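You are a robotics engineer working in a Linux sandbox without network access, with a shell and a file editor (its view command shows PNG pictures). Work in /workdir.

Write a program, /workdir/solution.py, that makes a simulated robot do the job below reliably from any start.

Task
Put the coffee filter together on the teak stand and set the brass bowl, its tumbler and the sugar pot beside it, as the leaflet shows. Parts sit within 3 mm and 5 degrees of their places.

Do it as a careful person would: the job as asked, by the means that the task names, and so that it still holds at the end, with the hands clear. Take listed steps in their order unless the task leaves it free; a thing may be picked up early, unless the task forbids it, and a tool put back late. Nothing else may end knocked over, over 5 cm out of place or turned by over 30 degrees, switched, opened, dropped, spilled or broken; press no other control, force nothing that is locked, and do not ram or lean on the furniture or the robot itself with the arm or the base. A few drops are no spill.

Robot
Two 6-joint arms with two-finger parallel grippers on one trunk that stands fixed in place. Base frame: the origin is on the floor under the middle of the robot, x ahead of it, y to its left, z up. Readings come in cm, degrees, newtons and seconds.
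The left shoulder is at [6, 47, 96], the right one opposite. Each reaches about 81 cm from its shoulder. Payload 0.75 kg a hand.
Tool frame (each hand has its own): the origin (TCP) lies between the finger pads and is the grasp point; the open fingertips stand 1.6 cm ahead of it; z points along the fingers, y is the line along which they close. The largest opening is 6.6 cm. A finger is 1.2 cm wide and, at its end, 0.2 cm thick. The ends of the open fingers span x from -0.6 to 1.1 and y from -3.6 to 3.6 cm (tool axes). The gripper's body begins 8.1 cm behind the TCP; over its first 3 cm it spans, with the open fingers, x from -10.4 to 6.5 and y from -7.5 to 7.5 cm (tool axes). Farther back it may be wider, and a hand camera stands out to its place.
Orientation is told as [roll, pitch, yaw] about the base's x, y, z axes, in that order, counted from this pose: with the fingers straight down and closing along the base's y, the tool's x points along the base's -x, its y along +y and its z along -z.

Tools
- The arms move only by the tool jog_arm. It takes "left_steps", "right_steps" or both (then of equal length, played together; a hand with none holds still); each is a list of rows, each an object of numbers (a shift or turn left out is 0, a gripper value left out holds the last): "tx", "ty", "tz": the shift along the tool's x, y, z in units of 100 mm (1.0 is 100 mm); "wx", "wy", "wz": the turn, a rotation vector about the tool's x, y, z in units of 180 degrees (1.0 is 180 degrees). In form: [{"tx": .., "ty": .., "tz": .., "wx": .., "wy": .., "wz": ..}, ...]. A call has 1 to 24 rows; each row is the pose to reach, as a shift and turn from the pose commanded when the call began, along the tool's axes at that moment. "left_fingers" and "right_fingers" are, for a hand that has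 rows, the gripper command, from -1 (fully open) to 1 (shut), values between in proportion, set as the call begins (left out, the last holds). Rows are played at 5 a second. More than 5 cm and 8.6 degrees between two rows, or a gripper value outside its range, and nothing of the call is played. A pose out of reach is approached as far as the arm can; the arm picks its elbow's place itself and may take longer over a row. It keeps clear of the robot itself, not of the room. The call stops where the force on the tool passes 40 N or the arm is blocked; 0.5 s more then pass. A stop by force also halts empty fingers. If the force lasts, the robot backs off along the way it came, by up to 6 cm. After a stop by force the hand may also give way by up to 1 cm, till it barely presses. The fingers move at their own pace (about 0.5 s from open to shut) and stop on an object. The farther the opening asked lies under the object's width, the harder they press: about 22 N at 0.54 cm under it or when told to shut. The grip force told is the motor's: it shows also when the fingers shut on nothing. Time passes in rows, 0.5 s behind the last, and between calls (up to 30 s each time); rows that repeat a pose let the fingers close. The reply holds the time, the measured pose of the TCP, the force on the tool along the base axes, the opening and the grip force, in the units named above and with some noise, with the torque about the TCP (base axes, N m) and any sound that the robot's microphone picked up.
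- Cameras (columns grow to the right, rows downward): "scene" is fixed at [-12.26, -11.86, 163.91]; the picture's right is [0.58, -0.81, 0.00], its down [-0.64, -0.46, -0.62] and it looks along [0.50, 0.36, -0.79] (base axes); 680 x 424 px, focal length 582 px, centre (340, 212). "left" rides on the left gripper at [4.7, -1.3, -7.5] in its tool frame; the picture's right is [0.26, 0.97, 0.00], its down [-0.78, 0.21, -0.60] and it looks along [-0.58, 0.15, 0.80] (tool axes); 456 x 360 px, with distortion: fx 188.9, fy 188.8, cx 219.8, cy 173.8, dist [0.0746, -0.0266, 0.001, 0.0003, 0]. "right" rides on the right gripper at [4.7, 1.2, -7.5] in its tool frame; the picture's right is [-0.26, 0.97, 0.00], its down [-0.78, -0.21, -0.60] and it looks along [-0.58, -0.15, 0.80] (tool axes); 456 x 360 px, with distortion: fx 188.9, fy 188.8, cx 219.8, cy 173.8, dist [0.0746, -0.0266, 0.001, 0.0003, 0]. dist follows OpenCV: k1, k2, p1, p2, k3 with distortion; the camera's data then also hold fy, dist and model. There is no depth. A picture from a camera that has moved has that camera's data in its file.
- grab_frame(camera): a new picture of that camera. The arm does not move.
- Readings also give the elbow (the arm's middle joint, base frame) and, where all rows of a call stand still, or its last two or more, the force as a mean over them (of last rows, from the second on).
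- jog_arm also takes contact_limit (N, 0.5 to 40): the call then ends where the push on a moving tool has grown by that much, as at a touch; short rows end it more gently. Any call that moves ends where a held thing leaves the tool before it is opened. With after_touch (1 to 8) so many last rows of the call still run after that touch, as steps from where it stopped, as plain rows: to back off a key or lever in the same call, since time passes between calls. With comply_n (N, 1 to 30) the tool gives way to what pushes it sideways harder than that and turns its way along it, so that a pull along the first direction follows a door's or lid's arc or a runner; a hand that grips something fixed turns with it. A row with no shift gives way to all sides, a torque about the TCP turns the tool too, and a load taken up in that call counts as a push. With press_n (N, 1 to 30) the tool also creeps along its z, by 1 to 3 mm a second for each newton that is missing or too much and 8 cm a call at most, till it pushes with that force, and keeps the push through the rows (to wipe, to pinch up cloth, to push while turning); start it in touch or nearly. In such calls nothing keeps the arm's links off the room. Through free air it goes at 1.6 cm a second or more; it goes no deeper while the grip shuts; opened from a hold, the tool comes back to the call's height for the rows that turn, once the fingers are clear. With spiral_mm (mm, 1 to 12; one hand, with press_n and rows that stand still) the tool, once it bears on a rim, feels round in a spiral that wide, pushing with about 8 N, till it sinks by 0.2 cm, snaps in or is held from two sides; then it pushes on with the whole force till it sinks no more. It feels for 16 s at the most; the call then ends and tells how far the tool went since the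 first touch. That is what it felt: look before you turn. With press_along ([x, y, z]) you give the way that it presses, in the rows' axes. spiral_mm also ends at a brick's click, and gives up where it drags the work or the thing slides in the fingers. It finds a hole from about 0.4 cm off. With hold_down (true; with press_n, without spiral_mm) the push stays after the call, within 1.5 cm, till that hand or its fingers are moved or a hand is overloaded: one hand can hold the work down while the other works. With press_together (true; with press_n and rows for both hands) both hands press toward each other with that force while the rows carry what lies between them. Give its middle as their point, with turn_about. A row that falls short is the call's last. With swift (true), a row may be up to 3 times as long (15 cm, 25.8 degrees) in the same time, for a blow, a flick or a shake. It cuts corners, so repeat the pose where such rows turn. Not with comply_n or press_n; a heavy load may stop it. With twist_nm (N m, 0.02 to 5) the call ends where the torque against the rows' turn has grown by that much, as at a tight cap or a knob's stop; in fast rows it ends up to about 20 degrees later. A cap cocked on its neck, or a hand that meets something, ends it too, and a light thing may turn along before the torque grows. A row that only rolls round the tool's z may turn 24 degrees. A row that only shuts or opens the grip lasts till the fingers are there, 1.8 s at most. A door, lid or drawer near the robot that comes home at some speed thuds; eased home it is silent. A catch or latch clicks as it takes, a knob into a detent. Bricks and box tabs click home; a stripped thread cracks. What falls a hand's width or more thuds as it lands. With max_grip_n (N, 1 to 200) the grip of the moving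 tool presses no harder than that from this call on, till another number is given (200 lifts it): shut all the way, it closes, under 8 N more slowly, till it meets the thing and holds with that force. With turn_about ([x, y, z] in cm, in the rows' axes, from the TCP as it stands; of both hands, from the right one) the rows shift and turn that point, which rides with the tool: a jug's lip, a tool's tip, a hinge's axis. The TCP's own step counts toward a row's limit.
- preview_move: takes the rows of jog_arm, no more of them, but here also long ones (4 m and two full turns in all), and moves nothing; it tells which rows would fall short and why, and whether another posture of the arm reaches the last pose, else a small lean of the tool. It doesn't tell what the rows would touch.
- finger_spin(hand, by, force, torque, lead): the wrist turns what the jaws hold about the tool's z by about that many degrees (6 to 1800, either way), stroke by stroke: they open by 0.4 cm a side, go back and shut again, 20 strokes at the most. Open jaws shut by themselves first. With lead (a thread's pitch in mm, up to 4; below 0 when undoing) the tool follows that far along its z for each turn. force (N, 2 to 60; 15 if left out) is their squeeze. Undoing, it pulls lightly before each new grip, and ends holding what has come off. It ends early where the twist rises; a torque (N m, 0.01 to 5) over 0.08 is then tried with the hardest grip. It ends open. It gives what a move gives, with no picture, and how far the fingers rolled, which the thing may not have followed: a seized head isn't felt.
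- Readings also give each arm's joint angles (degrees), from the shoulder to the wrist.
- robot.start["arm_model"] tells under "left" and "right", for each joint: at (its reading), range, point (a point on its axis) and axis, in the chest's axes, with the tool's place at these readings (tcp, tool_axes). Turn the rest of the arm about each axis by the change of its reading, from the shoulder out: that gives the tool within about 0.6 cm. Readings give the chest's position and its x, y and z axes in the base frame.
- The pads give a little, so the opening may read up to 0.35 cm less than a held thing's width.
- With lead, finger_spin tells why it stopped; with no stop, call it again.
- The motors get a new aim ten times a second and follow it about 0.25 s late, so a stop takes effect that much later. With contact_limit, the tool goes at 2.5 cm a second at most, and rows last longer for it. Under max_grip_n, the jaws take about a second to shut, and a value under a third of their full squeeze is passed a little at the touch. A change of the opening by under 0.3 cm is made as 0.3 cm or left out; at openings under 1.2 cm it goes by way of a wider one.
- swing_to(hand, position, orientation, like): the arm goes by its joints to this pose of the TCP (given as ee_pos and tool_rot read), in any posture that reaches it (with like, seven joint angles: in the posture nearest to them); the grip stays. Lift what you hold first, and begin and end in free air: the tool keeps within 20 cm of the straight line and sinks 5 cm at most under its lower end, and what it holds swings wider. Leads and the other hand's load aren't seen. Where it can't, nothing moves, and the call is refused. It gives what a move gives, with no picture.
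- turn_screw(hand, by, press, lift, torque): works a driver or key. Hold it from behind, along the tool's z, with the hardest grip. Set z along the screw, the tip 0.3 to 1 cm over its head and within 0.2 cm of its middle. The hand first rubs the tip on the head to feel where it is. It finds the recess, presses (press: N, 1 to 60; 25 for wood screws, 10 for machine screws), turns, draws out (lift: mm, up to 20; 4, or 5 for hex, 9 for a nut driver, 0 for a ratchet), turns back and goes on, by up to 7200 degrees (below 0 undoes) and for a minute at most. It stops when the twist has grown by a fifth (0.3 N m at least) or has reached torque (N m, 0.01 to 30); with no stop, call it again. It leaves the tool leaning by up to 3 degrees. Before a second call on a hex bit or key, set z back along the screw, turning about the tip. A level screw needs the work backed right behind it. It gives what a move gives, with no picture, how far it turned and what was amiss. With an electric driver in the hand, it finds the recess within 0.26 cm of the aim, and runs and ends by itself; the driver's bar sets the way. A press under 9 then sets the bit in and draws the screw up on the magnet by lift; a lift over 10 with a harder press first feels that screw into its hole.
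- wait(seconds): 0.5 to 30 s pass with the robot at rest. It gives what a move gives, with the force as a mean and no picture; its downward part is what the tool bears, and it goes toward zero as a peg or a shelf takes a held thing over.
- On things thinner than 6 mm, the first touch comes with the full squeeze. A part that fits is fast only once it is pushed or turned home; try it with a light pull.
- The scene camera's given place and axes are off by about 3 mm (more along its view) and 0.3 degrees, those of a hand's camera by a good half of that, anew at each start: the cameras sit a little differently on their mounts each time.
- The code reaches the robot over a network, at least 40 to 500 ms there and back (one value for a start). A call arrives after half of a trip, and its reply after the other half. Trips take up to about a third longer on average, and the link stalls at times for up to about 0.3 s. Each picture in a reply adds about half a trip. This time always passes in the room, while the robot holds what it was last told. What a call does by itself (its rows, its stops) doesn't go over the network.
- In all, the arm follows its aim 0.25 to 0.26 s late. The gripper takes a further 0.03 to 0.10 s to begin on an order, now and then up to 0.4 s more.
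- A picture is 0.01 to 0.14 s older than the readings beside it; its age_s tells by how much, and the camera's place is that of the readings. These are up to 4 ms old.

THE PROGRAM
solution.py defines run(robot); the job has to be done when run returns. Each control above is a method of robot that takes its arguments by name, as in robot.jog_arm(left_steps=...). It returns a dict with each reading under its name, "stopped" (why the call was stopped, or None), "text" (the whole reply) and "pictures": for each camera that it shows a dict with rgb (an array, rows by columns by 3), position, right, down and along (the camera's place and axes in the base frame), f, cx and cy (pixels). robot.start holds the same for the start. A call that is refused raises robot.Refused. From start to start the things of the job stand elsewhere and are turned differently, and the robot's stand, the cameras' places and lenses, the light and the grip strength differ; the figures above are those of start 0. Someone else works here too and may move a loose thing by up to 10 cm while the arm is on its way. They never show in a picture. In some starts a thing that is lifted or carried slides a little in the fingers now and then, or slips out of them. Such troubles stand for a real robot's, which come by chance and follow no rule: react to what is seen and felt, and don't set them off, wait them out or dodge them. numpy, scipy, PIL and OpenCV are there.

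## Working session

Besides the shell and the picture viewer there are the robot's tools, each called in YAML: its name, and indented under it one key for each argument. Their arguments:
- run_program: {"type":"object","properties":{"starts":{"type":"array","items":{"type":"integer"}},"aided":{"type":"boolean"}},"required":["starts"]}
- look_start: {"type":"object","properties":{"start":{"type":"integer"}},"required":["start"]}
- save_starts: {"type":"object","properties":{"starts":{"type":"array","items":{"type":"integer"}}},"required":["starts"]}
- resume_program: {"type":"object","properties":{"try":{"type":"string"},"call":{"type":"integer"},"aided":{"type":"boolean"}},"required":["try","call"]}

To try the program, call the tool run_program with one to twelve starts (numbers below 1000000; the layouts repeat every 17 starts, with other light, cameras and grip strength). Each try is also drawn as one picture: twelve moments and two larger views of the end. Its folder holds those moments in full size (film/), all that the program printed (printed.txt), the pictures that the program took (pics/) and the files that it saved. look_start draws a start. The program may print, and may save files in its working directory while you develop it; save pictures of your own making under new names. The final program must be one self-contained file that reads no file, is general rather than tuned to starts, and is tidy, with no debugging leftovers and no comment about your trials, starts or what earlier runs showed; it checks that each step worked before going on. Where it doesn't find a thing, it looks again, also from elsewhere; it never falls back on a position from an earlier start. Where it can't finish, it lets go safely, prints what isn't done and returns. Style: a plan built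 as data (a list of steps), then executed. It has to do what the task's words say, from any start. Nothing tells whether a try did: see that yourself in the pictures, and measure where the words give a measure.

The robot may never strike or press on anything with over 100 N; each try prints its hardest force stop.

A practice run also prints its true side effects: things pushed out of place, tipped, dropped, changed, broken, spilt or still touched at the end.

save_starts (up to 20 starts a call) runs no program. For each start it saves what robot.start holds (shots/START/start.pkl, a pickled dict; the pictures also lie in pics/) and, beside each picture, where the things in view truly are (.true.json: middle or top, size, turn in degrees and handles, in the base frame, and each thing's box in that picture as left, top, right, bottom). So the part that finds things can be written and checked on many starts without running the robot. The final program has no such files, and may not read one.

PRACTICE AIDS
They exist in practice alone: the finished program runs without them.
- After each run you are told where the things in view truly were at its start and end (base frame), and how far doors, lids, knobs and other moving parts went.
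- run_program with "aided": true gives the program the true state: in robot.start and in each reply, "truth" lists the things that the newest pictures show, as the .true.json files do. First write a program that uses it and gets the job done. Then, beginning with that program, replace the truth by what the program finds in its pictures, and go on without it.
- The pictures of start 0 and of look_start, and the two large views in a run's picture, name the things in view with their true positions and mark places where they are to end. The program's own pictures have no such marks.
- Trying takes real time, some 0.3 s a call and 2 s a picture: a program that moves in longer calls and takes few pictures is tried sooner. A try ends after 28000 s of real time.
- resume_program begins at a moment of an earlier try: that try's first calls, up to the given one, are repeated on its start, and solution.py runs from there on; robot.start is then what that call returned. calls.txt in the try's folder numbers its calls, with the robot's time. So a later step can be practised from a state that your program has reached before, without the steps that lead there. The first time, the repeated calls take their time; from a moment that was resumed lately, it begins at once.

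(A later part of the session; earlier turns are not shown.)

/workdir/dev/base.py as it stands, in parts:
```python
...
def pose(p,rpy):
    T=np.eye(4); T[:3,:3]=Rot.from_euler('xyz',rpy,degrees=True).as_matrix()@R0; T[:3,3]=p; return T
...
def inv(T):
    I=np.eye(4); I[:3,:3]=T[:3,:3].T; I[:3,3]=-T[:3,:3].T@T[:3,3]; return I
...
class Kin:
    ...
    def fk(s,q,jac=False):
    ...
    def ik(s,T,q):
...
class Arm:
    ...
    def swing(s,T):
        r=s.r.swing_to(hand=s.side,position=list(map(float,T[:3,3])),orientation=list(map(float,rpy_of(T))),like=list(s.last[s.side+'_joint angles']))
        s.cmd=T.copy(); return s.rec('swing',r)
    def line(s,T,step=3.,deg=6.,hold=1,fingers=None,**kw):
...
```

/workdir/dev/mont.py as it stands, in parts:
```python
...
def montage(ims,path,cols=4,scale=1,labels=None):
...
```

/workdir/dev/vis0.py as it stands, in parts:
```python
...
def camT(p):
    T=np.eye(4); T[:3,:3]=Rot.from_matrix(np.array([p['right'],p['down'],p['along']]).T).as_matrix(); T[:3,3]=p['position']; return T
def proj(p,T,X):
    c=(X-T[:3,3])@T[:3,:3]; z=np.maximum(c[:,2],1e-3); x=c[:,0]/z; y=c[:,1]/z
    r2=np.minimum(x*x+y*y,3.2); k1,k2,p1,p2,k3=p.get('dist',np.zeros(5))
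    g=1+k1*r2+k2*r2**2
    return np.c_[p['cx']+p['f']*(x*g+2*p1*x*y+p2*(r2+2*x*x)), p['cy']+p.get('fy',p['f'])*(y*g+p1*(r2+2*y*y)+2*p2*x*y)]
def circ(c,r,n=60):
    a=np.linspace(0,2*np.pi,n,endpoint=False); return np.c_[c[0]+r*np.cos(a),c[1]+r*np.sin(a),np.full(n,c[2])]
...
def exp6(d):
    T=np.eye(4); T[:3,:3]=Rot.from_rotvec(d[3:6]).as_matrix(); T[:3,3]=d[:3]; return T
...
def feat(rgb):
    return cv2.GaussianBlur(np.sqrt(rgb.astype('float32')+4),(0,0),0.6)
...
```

View /tmp/m0.png

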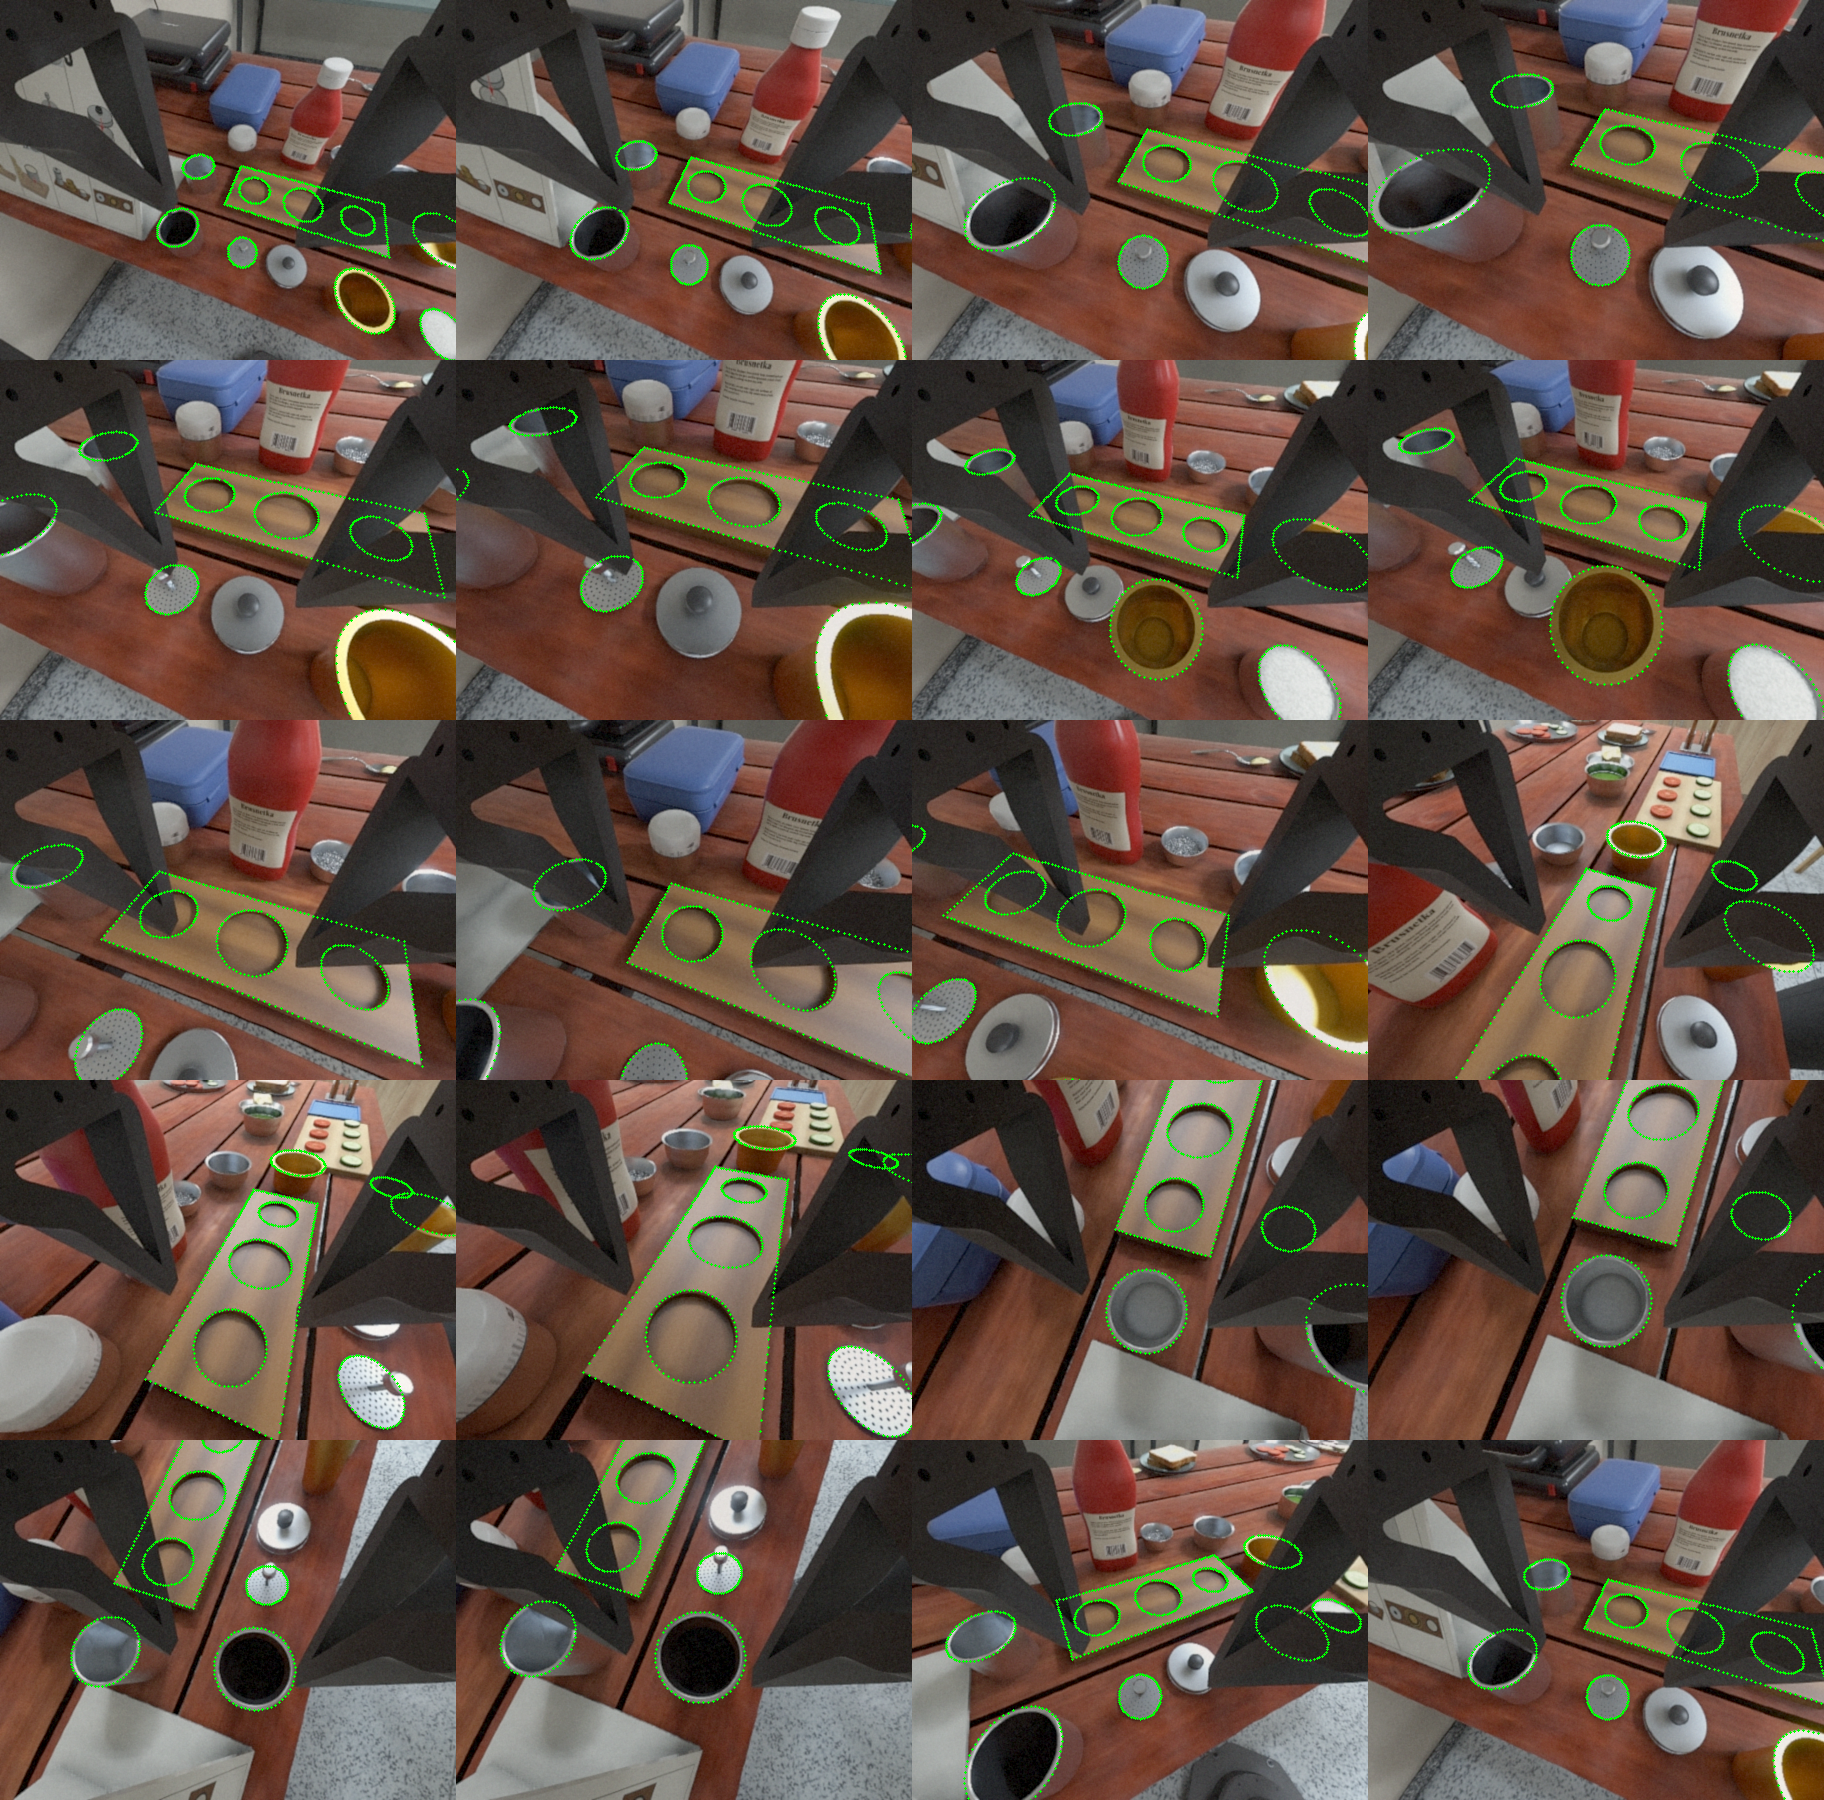

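```bash
cd /workdir; cat > dev/f2.py <<'E'
import sys; sys.path.insert(0,'/workdir/dev')
from base import *; from mont import *; from vis0 import *
np.set_printoptions(precision=3,suppress=True,linewidth=200)
D=pickle.load(open('/workdir/runs/004_start0/log.pkl','rb'))
M=pickle.load(open('/workdir/dev/mask0.pkl','rb'))
out=pickle.load(open('/workdir/dev/poses4.pkl','rb'))
S=np.array([50.5,17.3,77.8])
names=['r0','r1','r2','lower','upper','plunger','tumbler','bowl','sugar']
g0=np.array([[50.5,26.8,77.8,3.05],[50.5,17.3,77.8,3.55],[50.5,7.8,77.8,2.75],[49.4,37.9,82,2.9],[37.2,35.2,83.,2.9],[38.7,25.5,76.2,2.45],[36.7,10.1,83.4,3.2],[50.3,-3.6,80,4.4],[36.8,-.6,80.2,2.6]])
def curves(g):
    g=g.reshape(-1,4)
    C=[(seg(S+[a,b,0],S+[c,d,0],n),1) for a,b,c,d,n in [(-5,-14,5,-14,25),(5,-14,5,14,60),(5,14,-5,14,25),(-5,14,-5,-14,60)]]
    C+=[(circ(c[:3],c[3],80),p) for c,p in zip(g,[-1,-1,-1,1,1,1,1,1,1])]
    X=np.vstack([c[:-1] for c,p in C]); X2=np.vstack([c[1:] for c,p in C]); pol=np.concatenate([np.full(len(c)-1,p) for c,p in C]); idx=np.concatenate([np.full(len(c)-1,k) for k,(c,p) in enumerate(C)])
    return X,X2,pol,idx
g=g0.ravel().copy()
sg=np.tile([0.05,0.05,0.2,0.2],9); sg[:12]=np.tile([.02,.3,.001,.2],3)
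for it in range(5):
    Hs=np.diag(1/sg**2); bs=(g0.ravel()-g)/sg**2
    for i in out:
        e=D['log'][i]; p=e['pic']; s=e['side']; W=pose(e['r'][s+'_ee_pos'],e['r'][s+'_tool_rot']); C0=camT(p); Mt=inv(W)@C0
        X,X2,pol,idx=curves(g)
        def model(x):
            T=W@exp6(x)@Mt; c=(X-T[:3,3])@T[:3,:3]
            return proj(p,T,X),proj(p,T,X2),pol,c[:,2]>0.55*np.linalg.norm(c,axis=1)
        x,H,inf=fit(feat(p['rgb']),M[s],model,out[i],np.array([.5,.5,.5,.04,.04,.05]),0); out[i]=x
        T=W@exp6(x)@Mt; ok=inf['ok']; u0=proj(p,T,X[ok])
        Jg=np.array([((proj(p,T,curves(g+np.eye(len(g))[k]*1e-4)[0][ok])-u0)*inf['n']).sum(1)/1e-4 for k in range(len(g))]).T
        w=inf['w'];Jx=inf['J']; A=Jg.T@(w[:,None]*Jx); Hi=np.linalg.inv(H)
        Hs+=Jg.T@(w[:,None]*Jg)-A@Hi@A.T; bs+=Jg.T@(w*inf['r'])-A@Hi@(Jx.T@(w*inf['r']))
        if it==4: print(i,x[:3],np.degrees(x[3:]),'inl',(np.abs(inf['r'])<.7).mean().round(2),'rms',np.sqrt((w*inf['r']**2).sum()/w.sum()).round(2),'sd',np.sqrt(np.diag(Hi))*[1,1,1,57,57,57])
    g+=np.linalg.solve(Hs,bs)
for n,r in zip(names,g.reshape(-1,4)): print(n,r)
pickle.dump(out,open('/workdir/dev/poses4.pkl','wb'))
K=Kin(D['start'],'left'); A=[];b=[];ids=[]
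for i in out:
    e=D['log'][i]
    if e['side']!='left': continue
    W=pose(e['r']['left_ee_pos'],e['r']['left_tool_rot']); q=np.array(e['r']['left_joint angles'])[J]
    T,Jm,P=K.fk(q,True); Jt=np.vstack([T[:3,:3].T@Jm[:3],T[:3,:3].T@Jm[3:]])
    tau=-np.array([ (np.cross(Jm[3:,k],sum(m*(c-P[k]) for m,c,j in [(0.8,(P[1]+P[2])/2,1),(0.6,(P[2]+P[4])/2,2),(0.3,P[4],3),(0.8,T[:3,3]-11*T[:3,2]-1.8*T[:3,0],5)] if j>=k)))[2] for k in range(6)])/10
    Bw=np.block([[T[:3,:3].T,-T[:3,:3].T@np.cross(np.eye(3),T[:3,3]-P[1])],[np.zeros((3,3)),T[:3,:3].T]])
    A.append(np.hstack([Jt,np.eye(6),Jt*tau,Bw])); b.append(out[i]); ids.append(i)
A=np.array(A);b=np.array(b); wt=np.array([20,20,20,400,400,400.])
for nm,pr in [('offsets+mount',np.r_[[.1]*6,[.3]*3,[.005]*3,[1e-6]*6,[1e-6]*6]),('+flex',np.r_[[.1]*6,[.3]*3,[.005]*3,[.02]*6,[1e-6]*6]),('+base',np.r_[[.1]*6,[.3]*3,[.005]*3,[.02]*6,[2]*3,[1e-6]*3]),('all',np.r_[[.1]*6,[1]*3,[.1]*3,[.02]*6,[2]*3,[.1]*3])]:
    AA=(A*wt[None,:,None]).reshape(-1,A.shape[2]); bb=(b*wt).ravel()
    th=np.linalg.solve(AA.T@AA+np.diag(1/pr**2),AA.T@bb); r=b-A@th
    print(nm,'off',np.degrees(th[:6]),'mount',th[6:9],np.degrees(th[9:12]),'flex',np.degrees(th[12:18]),'base',th[18:21],np.degrees(th[21:])); print('  res',r.std(0)*[1,1,1,57,57,57])
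E
time python3 dev/f2.py
```

```text
3 [-0.208  0.007 -0.063] [ 1.836  2.748 -4.293] inl 0.94 rms 0.23 sd [0.023 0.027 0.016 0.053 0.057 0.027]
5 [-0.177 -0.083 -0.075] [ 1.575  2.56  -4.97 ] inl 0.99 rms 0.2 sd [0.014 0.019 0.01  0.051 0.047 0.027]
7 [-0.216 -0.009 -0.097] [ 1.467  2.449 -5.525] inl 0.95 rms 0.24 sd [0.012 0.017 0.007 0.066 0.049 0.038]
9 [-0.221  0.034 -0.062] [ 1.452  2.282 -5.755] inl 0.96 rms 0.28 sd [0.009 0.01  0.008 0.051 0.044 0.04 ]
11 [-0.229  0.145 -0.079] [ 1.297  2.582 -5.45 ] inl 0.95 rms 0.27 sd [0.006 0.007 0.008 0.035 0.03  0.024]
13 [-0.257  0.176 -0.06 ] [ 1.064  2.455 -5.704] inl 0.89 rms 0.33 sd [0.006 0.006 0.009 0.03  0.039 0.028]
15 [-0.224  0.296 -0.152] [ 1.23   2.909 -4.823] inl 0.92 rms 0.27 sd [0.008 0.008 0.008 0.023 0.035 0.023]
17 [-0.255  0.286 -0.15 ] [ 1.156  2.908 -5.029] inl 0.87 rms 0.31 sd [0.005 0.006 0.008 0.02  0.033 0.02 ]
19 [-0.232  0.134 -0.065] [ 1.668  2.732 -4.947] inl 0.96 rms 0.25 sd [0.013 0.012 0.006 0.04  0.066 0.021]
21 [-0.193  0.01  -0.049] [ 1.868  2.397 -5.275] inl 0.9 rms 0.26 sd [0.013 0.017 0.007 0.075 0.074 0.026]
23 [-0.218  0.307 -0.139] [ 1.647  2.802 -4.363] inl 0.95 rms 0.29 sd [0.012 0.016 0.013 0.064 0.062 0.024]
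25 [ 0.018 -0.019 -0.002] [ 2.337 -1.908 -4.755] inl 0.86 rms 0.33 sd [0.012 0.028 0.015 0.127 0.051 0.034]
27 [-0.048 -0.005 -0.075] [ 2.358 -2.093 -5.113] inl 0.77 rms 0.34 sd [0.007 0.014 0.013 0.065 0.034 0.022]
29 [-0.004  0.037 -0.059] [ 2.5   -1.959 -5.474] inl 0.74 rms 0.34 sd [0.005 0.01  0.01  0.065 0.025 0.021]
31 [-0.152 -0.168  0.17 ] [ 3.504 -1.668 -4.39 ] inl 0.74 rms 0.31 sd [0.007 0.019 0.015 0.125 0.045 0.043]
33 [-0.127 -0.197  0.173] [ 3.428 -1.502 -4.569] inl 0.74 rms 0.31 sd [0.007 0.013 0.013 0.105 0.038 0.036]
35 [-0.139 -0.313  0.121] [ 3.077 -1.231 -4.899] inl 0.84 rms 0.3 sd [0.009 0.011 0.014 0.06  0.032 0.028]
37 [-0.12  -0.309  0.086] [ 3.246 -1.028 -5.086] inl 0.85 rms 0.29 sd [0.008 0.008 0.012 0.052 0.03  0.027]
39 [-0.172 -0.05  -0.075] [ 2.855  0.564 -5.287] inl 0.94 rms 0.25 sd [0.011 0.01  0.014 0.038 0.042 0.025]
41 [-0.164 -0.034 -0.1  ] [ 1.68   2.526 -5.205] inl 0.97 rms 0.22 sd [0.012 0.022 0.009 0.074 0.044 0.032]
57 [-0.215 -0.047 -0.098] [ 1.574  2.626 -5.023] inl 0.96 rms 0.21 sd [0.014 0.015 0.007 0.042 0.055 0.02 ]
72 [-0.195 -0.031 -0.078] [ 1.591  2.595 -5.002] inl 0.95 rms 0.21 sd [0.015 0.016 0.008 0.046 0.057 0.021]
87 [-0.201 -0.029 -0.07 ] [ 1.6    2.603 -5.005] inl 0.96 rms 0.2 sd [0.015 0.016 0.008 0.046 0.056 0.021]
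93 [-0.212 -0.018 -0.061] [ 1.589  2.642 -5.004] inl 0.97 rms 0.21 sd [0.015 0.016 0.008 0.045 0.056 0.02 ]
99 [-0.089 -0.394 -0.529] [-3.263  5.603 -2.37 ] inl 0.88 rms 0.25 sd [0.012 0.013 0.013 0.055 0.05  0.033]
101 [-0.125 -0.409 -0.526] [-3.153  5.479 -1.043] inl 0.92 rms 0.29 sd [0.007 0.009 0.01  0.064 0.04  0.032]
103 [-0.287 -0.342 -0.663] [-3.196  5.314 -3.266] inl 0.9 rms 0.3 sd [0.007 0.007 0.009 0.03  0.038 0.022]
r0 [50.412 26.77  77.799  3.012]
r1 [50.407 17.25  77.799  3.522]
r2 [50.44   7.723 77.799  2.766]
lower [49.5   37.808 81.975  2.922]
upper [37.227 35.082 83.249  2.891]
plunger [38.695 25.466 76.442  2.464]
tumbler [36.736 10.264 83.545  3.203]
bowl [50.293 -3.517 80.002  4.456]
sugar [36.789 -0.502 80.279  2.589]
offsets+mount off [-1.243  0.63  -1.021  2.915  1.537  2.754] mount [-0.221  0.031 -0.096] [ 0.099  0.052 -0.007] flex [ 0. -0. -0. -0. -0. -0.] base [ 0. -0.  0.] [-0.  0.  0.]
  res [0.046 0.081 0.071 0.197 0.096 0.119]
+flex off [-1.267  1.369 -1.331  2.957  1.322  2.747] mount [-0.178  0.03  -0.271] [ 0.093  0.062 -0.007] flex [ 0.    -0.072  0.098 -0.742 -0.554 -0.012] base [0. 0. 0.] [-0.  0.  0.]
  res [0.041 0.083 0.045 0.208 0.097 0.098]
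+base off [-0.803  0.286 -0.346  3.003  1.224  3.195] mount [-0.13  -0.061 -0.432] [ 0.07   0.    -0.008] flex [ 0.    -0.018  0.074 -0.463 -1.078  0.   ] base [ 0.575  0.171 -0.255] [-0.  0.  0.]
  res [0.029 0.051 0.035 0.211 0.075 0.09 ]
all off [-0.395 -0.349 -0.283  2.862  1.303  1.636] mount [-0.12  -0.06  -0.486] [ 0.019 -0.059 -1.636] flex [ 0.    -0.008  0.071 -0.517 -1.373  0.001] base [ 0.607  0.138 -0.337] [0.127 0.515 0.395]
  res [0.025 0.054 0.028 0.201 0.062 0.093]
real	0m3.343s
user	0m6.309s
sys	0m0.159s
```

```bash
cd /workdir; cat > dev/z1.py <<'E'
import sys; sys.path.insert(0,'/workdir/dev')
from base import *; from mont import *; from vis0 import *
D=pickle.load(open('/workdir/runs/004_start0/log.pkl','rb'))
out=pickle.load(open('/workdir/dev/poses4.pkl','rb'))
def true(i):
    e=D['log'][i]; p=e['pic']; s=e['side']; W=pose(e['r'][s+'_ee_pos'],e['r'][s+'_tool_rot']); return p,W@exp6(out[i])@inv(W)@camT(p)
def view(i,c,half=5,n=450):
    p,T=true(i); c=np.array(c,float); a=c-T[:3,3]; a/=np.linalg.norm(a); r=np.cross(a,[0,0,1.]); r/=np.linalg.norm(r); d=np.cross(a,r)
    u,v=np.meshgrid(np.linspace(-half,half,n),np.linspace(-half,half,n)); X=c+u.reshape(-1,1)*r+v.reshape(-1,1)*d
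    uv=proj(p,T,X).astype('float32').reshape(n,n,2)
    return cv2.remap(((p['rgb']/255.)**0.6*255).astype('uint8'),uv[...,0],uv[...,1],cv2.INTER_CUBIC)
if __name__=='__main__':
    L=[(9,[37.2,35.2,80.5],6),(11,[37.2,35.2,80],6),(37,[37.2,35.2,81],5),(33,[49.4,37.9,80],5),(29,[38.7,25.5,77.5],4),(13,[38.7,25.5,77.5],4),(19,[38.7,25.5,77.5],4),(37,[38.7,25.5,77.5],4),
     (9,[39,18.1,77.3],4),(37,[39,18.1,77.3],4),(23,[39,18.1,77.3],4),(25,[39,18.1,77.3],4),(101,[50.3,-3.6,78],6),(29,[50.3,-3.6,78],6),(99,[36.7,10.1,80],6),(29,[50.5,26.8,77.8],6)]
    montage([view(*l) for l in L],'/tmp/m0.png',4,1,[l[0] for l in L])
E
python3 dev/z1.py; python3 -c "
from PIL import Image
import numpy as np
def c(f,box,s,rot=0):
    im=Image.open(f).convert('RGB').rotate(rot).crop(box)
    a=(np.asarray(im)/255.)**0.6*255
    return Image.fromarray(a.astype('uint8')).resize((im.width*s,im.height*s),Image.BICUBIC)
W=Image.new('RGB',(1700,1100))
W.paste(c('shots/9/pics/000_scene.png',(220,215,550,375),5),(0,0))
W.paste(c('runs/003_start0/pics/018_left.png',(310,220,456,340),2,180),(0,820))
W.paste(c('runs/003_start0/pics/014_left.png',(270,60,340,130),4,180),(320,810))
W.paste(c('runs/003_start0/pics/016_left.png',(290,70,370,150),4,180),(620,800))
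W.paste(c('runs/003_start0/pics/016_left.png',(220,65,290,145),4,180),(960,800))
W.save('/tmp/g.png')
"
```

```text
(no output)
```

View /tmp/m0.png

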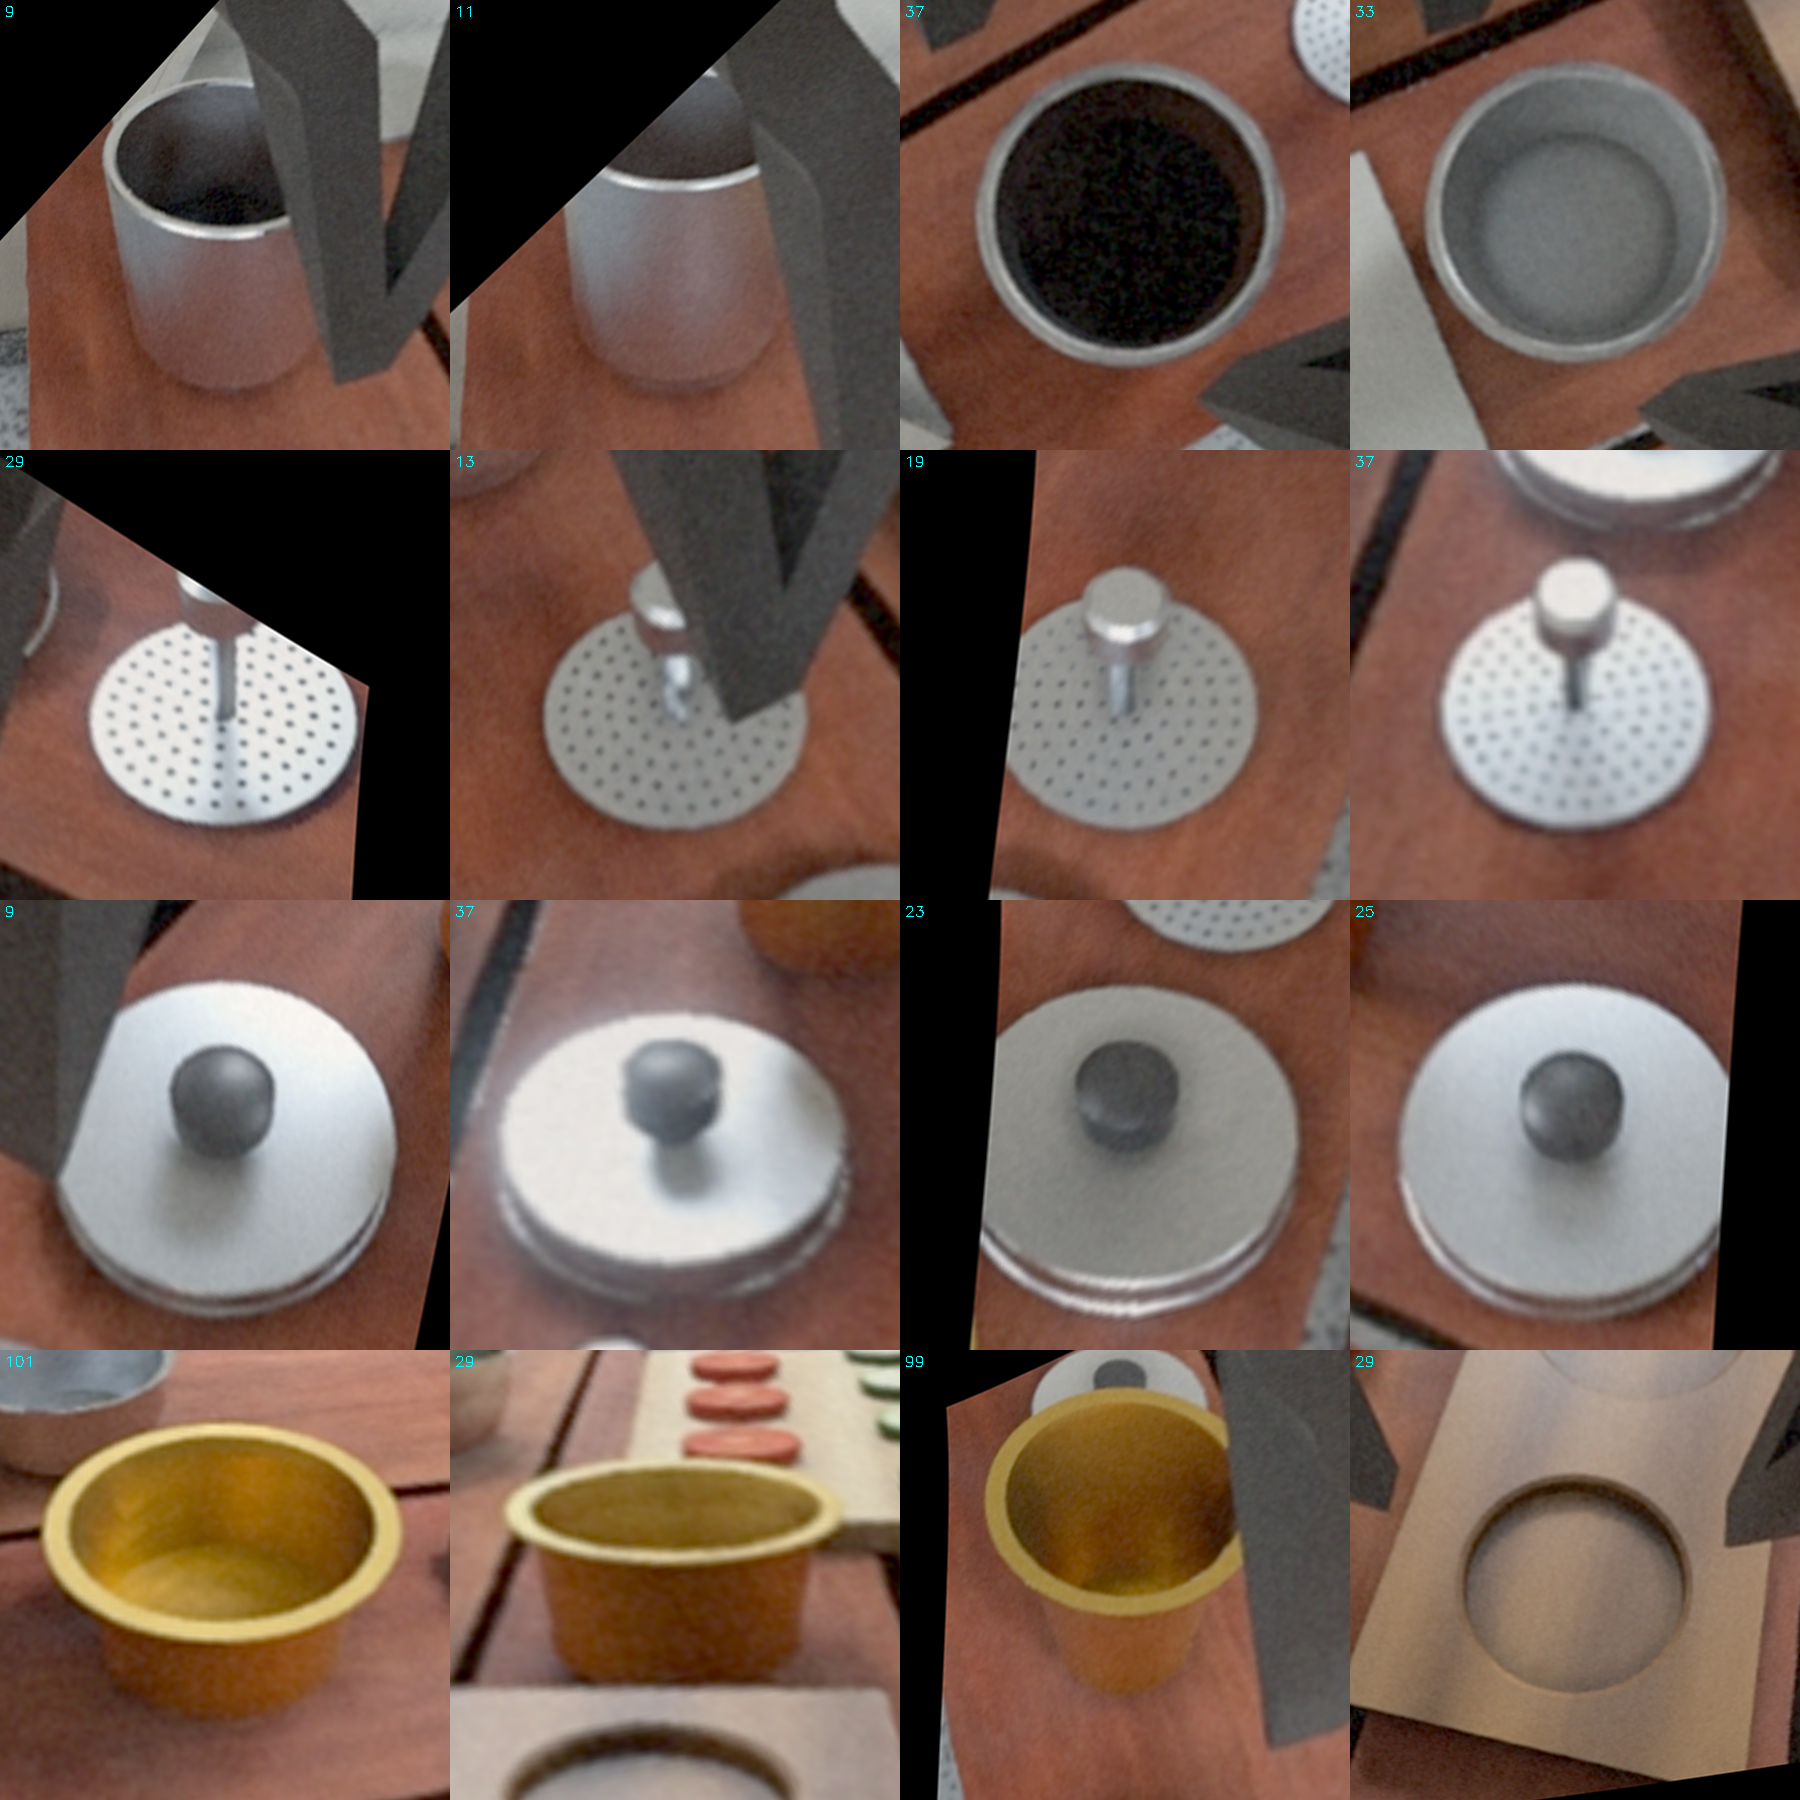

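View /tmp/g.png

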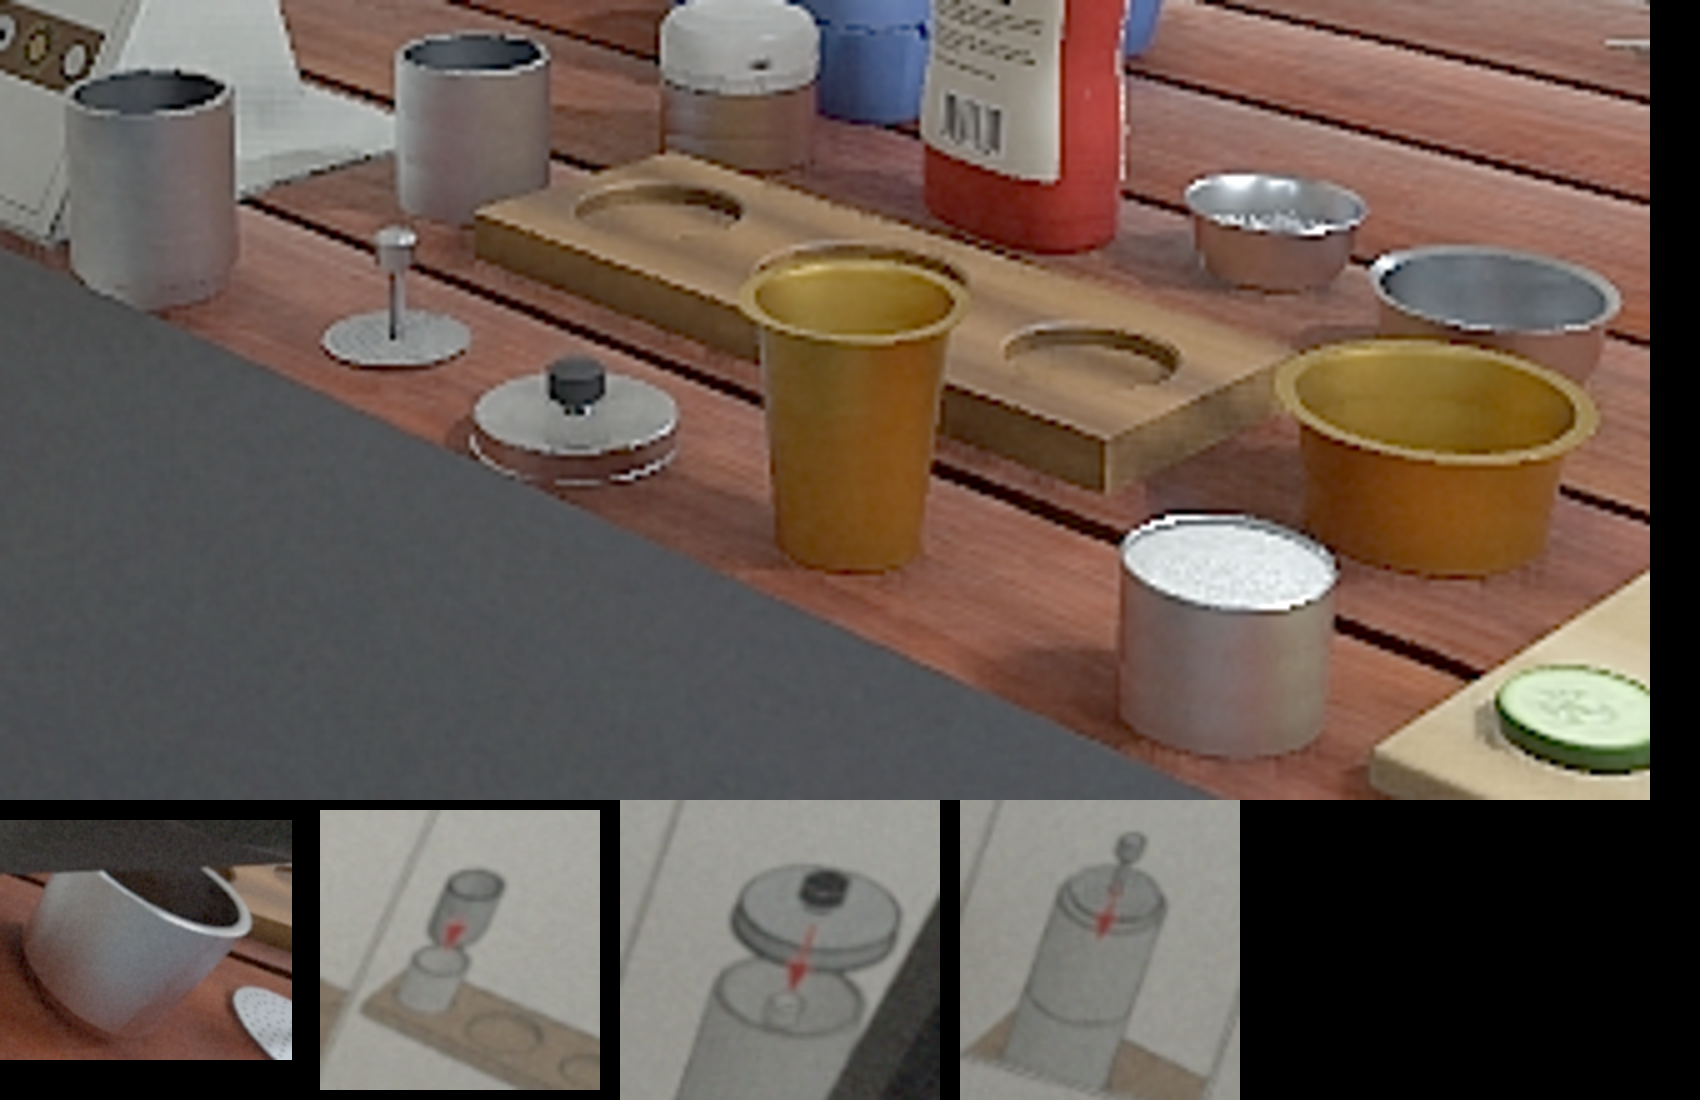

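```bash
cd /workdir; cat > dev/e2.py <<'E'
def run(robot):
    log=[]
    try:
        L=Arm(robot,'left',log); R=Arm(robot,'right',log)
        R.swing(pose([25,-40,105],[0,0,0])); L.last=R.last
        base=pose([44,20,96],[0,-20,-35])
        L.swing(pose([36,24,102],[0,-20,-35])); L.line(base)
        q0=L.kin.ik(base,L.q())
        for j in range(6):
            for d in list(np.arange(1,19)*0.1)+list(1.8-np.arange(1,25)*0.1):
                q=q0.copy(); q[j]+=d; L.line(L.kin.fk(q),hold=2)
            L.line(base,hold=2)
    finally:
        pickle.dump(dict(log=log,start=robot.start),open('log.pkl','wb'))
E
cat dev/base.py dev/e2.py > solution.py
python3 - <<'E'
import sys; sys.path.insert(0,'/workdir/dev')
from base import *; from mont import *; from vis0 import *
np.set_printoptions(precision=2,suppress=True,linewidth=200)
ims=[]
for i in range(17):
    s=pickle.load(open(f'/workdir/shots/{i}/start.pkl','rb'))
    o=[]
    for side in ['left','right']:
        W=pose(s[side+'_ee_pos'],s[side+'_tool_rot']); p=s['pictures'][side]; Mt=inv(W)@camT(p)
        o+=[Mt[:3,3],Mt[:3,2].round(3),p['f'],p['cx'],p['cy']]
    print(i,*o)
    ims.append(((s['pictures']['left']['rgb'][100:200,130:310]/255.)**.6*255).astype('uint8'))
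montage(ims[:16],'/tmp/m0.png',4,2)
E
```

```text
0 [ 4.73 -1.17 -7.54] [-0.58  0.15  0.8 ] 188.9 219.8 173.8 [ 4.76  1.21 -7.53] [-0.58 -0.15  0.8 ] 188.9 219.8 173.8
1 [ 4.66 -1.26 -7.55] [-0.58  0.15  0.8 ] 188.9 219.8 173.8 [ 4.69  1.35 -7.55] [-0.58 -0.15  0.8 ] 188.9 219.8 173.8
2 [ 4.79 -1.34 -7.56] [-0.58  0.15  0.8 ] 188.9 219.8 173.8 [ 4.64  1.27 -7.52] [-0.58 -0.15  0.8 ] 188.9 219.8 173.8
3 [ 4.85 -1.26 -7.56] [-0.58  0.15  0.8 ] 188.9 219.8 173.8 [ 4.69  1.18 -7.5 ] [-0.58 -0.15  0.8 ] 188.9 219.8 173.8
4 [ 4.73 -1.37 -7.55] [-0.58  0.15  0.8 ] 188.9 219.8 173.8 [ 4.62  1.26 -7.5 ] [-0.58 -0.15  0.8 ] 188.9 219.8 173.8
5 [ 4.75 -1.36 -7.57] [-0.58  0.15  0.8 ] 188.9 219.8 173.8 [ 4.61  1.21 -7.51] [-0.58 -0.15  0.8 ] 188.9 219.8 173.8
6 [ 4.82 -1.2  -7.6 ] [-0.58  0.15  0.8 ] 188.9 219.8 173.8 [ 4.75  1.15 -7.51] [-0.58 -0.15  0.8 ] 188.9 219.8 173.8
7 [ 4.75 -1.32 -7.58] [-0.58  0.15  0.8 ] 188.9 219.8 173.8 [ 4.64  1.23 -7.54] [-0.57 -0.15  0.8 ] 188.9 219.8 173.8
8 [ 4.57 -1.34 -7.56] [-0.58  0.15  0.8 ] 188.9 219.8 173.8 [ 4.67  1.33 -7.52] [-0.58 -0.15  0.8 ] 188.9 219.8 173.8
9 [ 4.78 -1.33 -7.59] [-0.58  0.15  0.8 ] 188.9 219.8 173.8 [ 4.63  1.21 -7.51] [-0.58 -0.15  0.8 ] 188.9 219.8 173.8
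10 [ 4.74 -1.3  -7.56] [-0.58  0.15  0.8 ] 188.9 219.8 173.8 [ 4.63  1.19 -7.52] [-0.57 -0.15  0.8 ] 188.9 219.8 173.8
11 [ 4.79 -1.16 -7.55] [-0.57  0.15  0.8 ] 188.9 219.8 173.8 [ 4.75  1.2  -7.52] [-0.57 -0.15  0.8 ] 188.9 219.8 173.8
12 [ 4.65 -1.18 -7.56] [-0.58  0.15  0.8 ] 188.9 219.8 173.8 [ 4.8   1.28 -7.51] [-0.58 -0.15  0.8 ] 188.9 219.8 173.8
13 [ 4.71 -1.34 -7.56] [-0.58  0.15  0.8 ] 188.9 219.8 173.8 [ 4.64  1.27 -7.52] [-0.58 -0.15  0.8 ] 188.9 219.8 173.8
14 [ 4.83 -1.23 -7.57] [-0.58  0.15  0.8 ] 188.9 219.8 173.8 [ 4.71  1.17 -7.49] [-0.58 -0.15  0.8 ] 188.9 219.8 173.8
15 [ 4.62 -1.14 -7.58] [-0.58  0.15  0.8 ] 188.9 219.8 173.8 [ 4.84  1.3  -7.49] [-0.58 -0.15  0.8 ] 188.9 219.8 173.8
16 [ 4.62 -1.28 -7.57] [-0.58  0.15  0.8 ] 188.9 219.8 173.8 [ 4.73  1.32 -7.51] [-0.58 -0.15  0.8 ] 188.9 219.8 173.8
```

run_program:
  starts: [0]

```text
start 0: the program ran to its end; ended at 386 s after 261 calls; force stops 0; side effects: none; picture: runs/005_start0/film.png
truly, at the start (base frame, cm): empty lower pot middle [49.4, 37.9, 79.0], turned -92.0 degrees; upper coffee pot middle [37.2, 35.2, 79.6], turned -159.0 degrees; coffee plunger middle [38.7, 25.5, 78.0], turned -96.0 degrees; filter lid middle [39.0, 18.1, 77.3], turned -90.0 degrees; brass bowl middle [50.3, -3.6, 78.0], turned -90.0 degrees; brass tumbler middle [36.7, 10.1, 79.7], turned -91.0 degrees; sugar pot middle [36.8, -0.6, 78.1], turned 114.0 degrees; leaflet middle [44.4, 63.5, 89.3], turned -90.0 degrees; cucumber round middle [40.8, -14.3, 77.5], turned 52.0 degrees; tomato ketchup bottle flip lid middle [62.5, 20.0, 96.0], turned to -0.0 degrees (shut 0.0, open 150.0); dial middle [61.0, 33.0, 80.8], turned to 0.0 degrees (shut 0.0, open 355.0); kitchen timer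 middle [61.0, 33.0, 77.7], turned 90.0 degrees; teak coffee stand middle [50.5, 17.3, 76.9], turned -90.0 degrees; cucumber round middle [40.8, -21.8, 77.5], turned 115.0 degrees; tomato ketchup bottle middle [62.5, 20.0, 85.8], turned 82.0 degrees; tomato round middle [48.2, -18.0, 77.6], turned 134.0 degrees
truly, at the end (base frame, cm): empty lower pot middle [49.4, 37.9, 79.0], turned -92.0 degrees; upper coffee pot middle [37.2, 35.2, 79.6], turned -159.0 degrees; coffee plunger middle [38.7, 25.5, 78.0], turned -96.0 degrees; filter lid middle [39.0, 18.1, 77.3], turned -90.0 degrees; brass bowl middle [50.3, -3.6, 78.0], turned -90.0 degrees; brass tumbler middle [36.7, 10.1, 79.7], turned -91.0 degrees; sugar pot middle [36.8, -0.6, 78.1], turned 114.0 degrees; tomato ketchup bottle flip lid middle [62.5, 20.0, 96.0], turned to -0.0 degrees (shut 0.0, open 150.0); teak coffee stand middle [50.5, 17.3, 76.9], turned -90.0 degrees; tomato ketchup bottle middle [62.5, 20.0, 85.8], turned 82.0 degrees; dial middle [61.0, 33.0, 80.8], turned to 0.0 degrees (shut 0.0, open 355.0); kitchen timer middle [61.0, 33.0, 77.7], turned 90.0 degrees; tiny steel salt bowl middle [64.8, 10.5, 77.4], turned 90.0 degrees; cucumber round middle [40.8, -36.8, 77.5], turned 139.0 degrees; small steel dip bowl middle [61.2, 0.0, 77.8], turned 90.0 degrees; cucumber round middle [40.8, -29.2, 77.5], turned -11.0 degrees
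truly, parts that move: tomato ketchup bottle flip lid turns from 0 (shut) to 150 (open) degrees: -0 at the start, -0 to -0 on the way, -0 at the end; dial turns from 0 (shut) to 355 (open) degrees: 0 at the start, 0 to 0 on the way, 0 at the end
```

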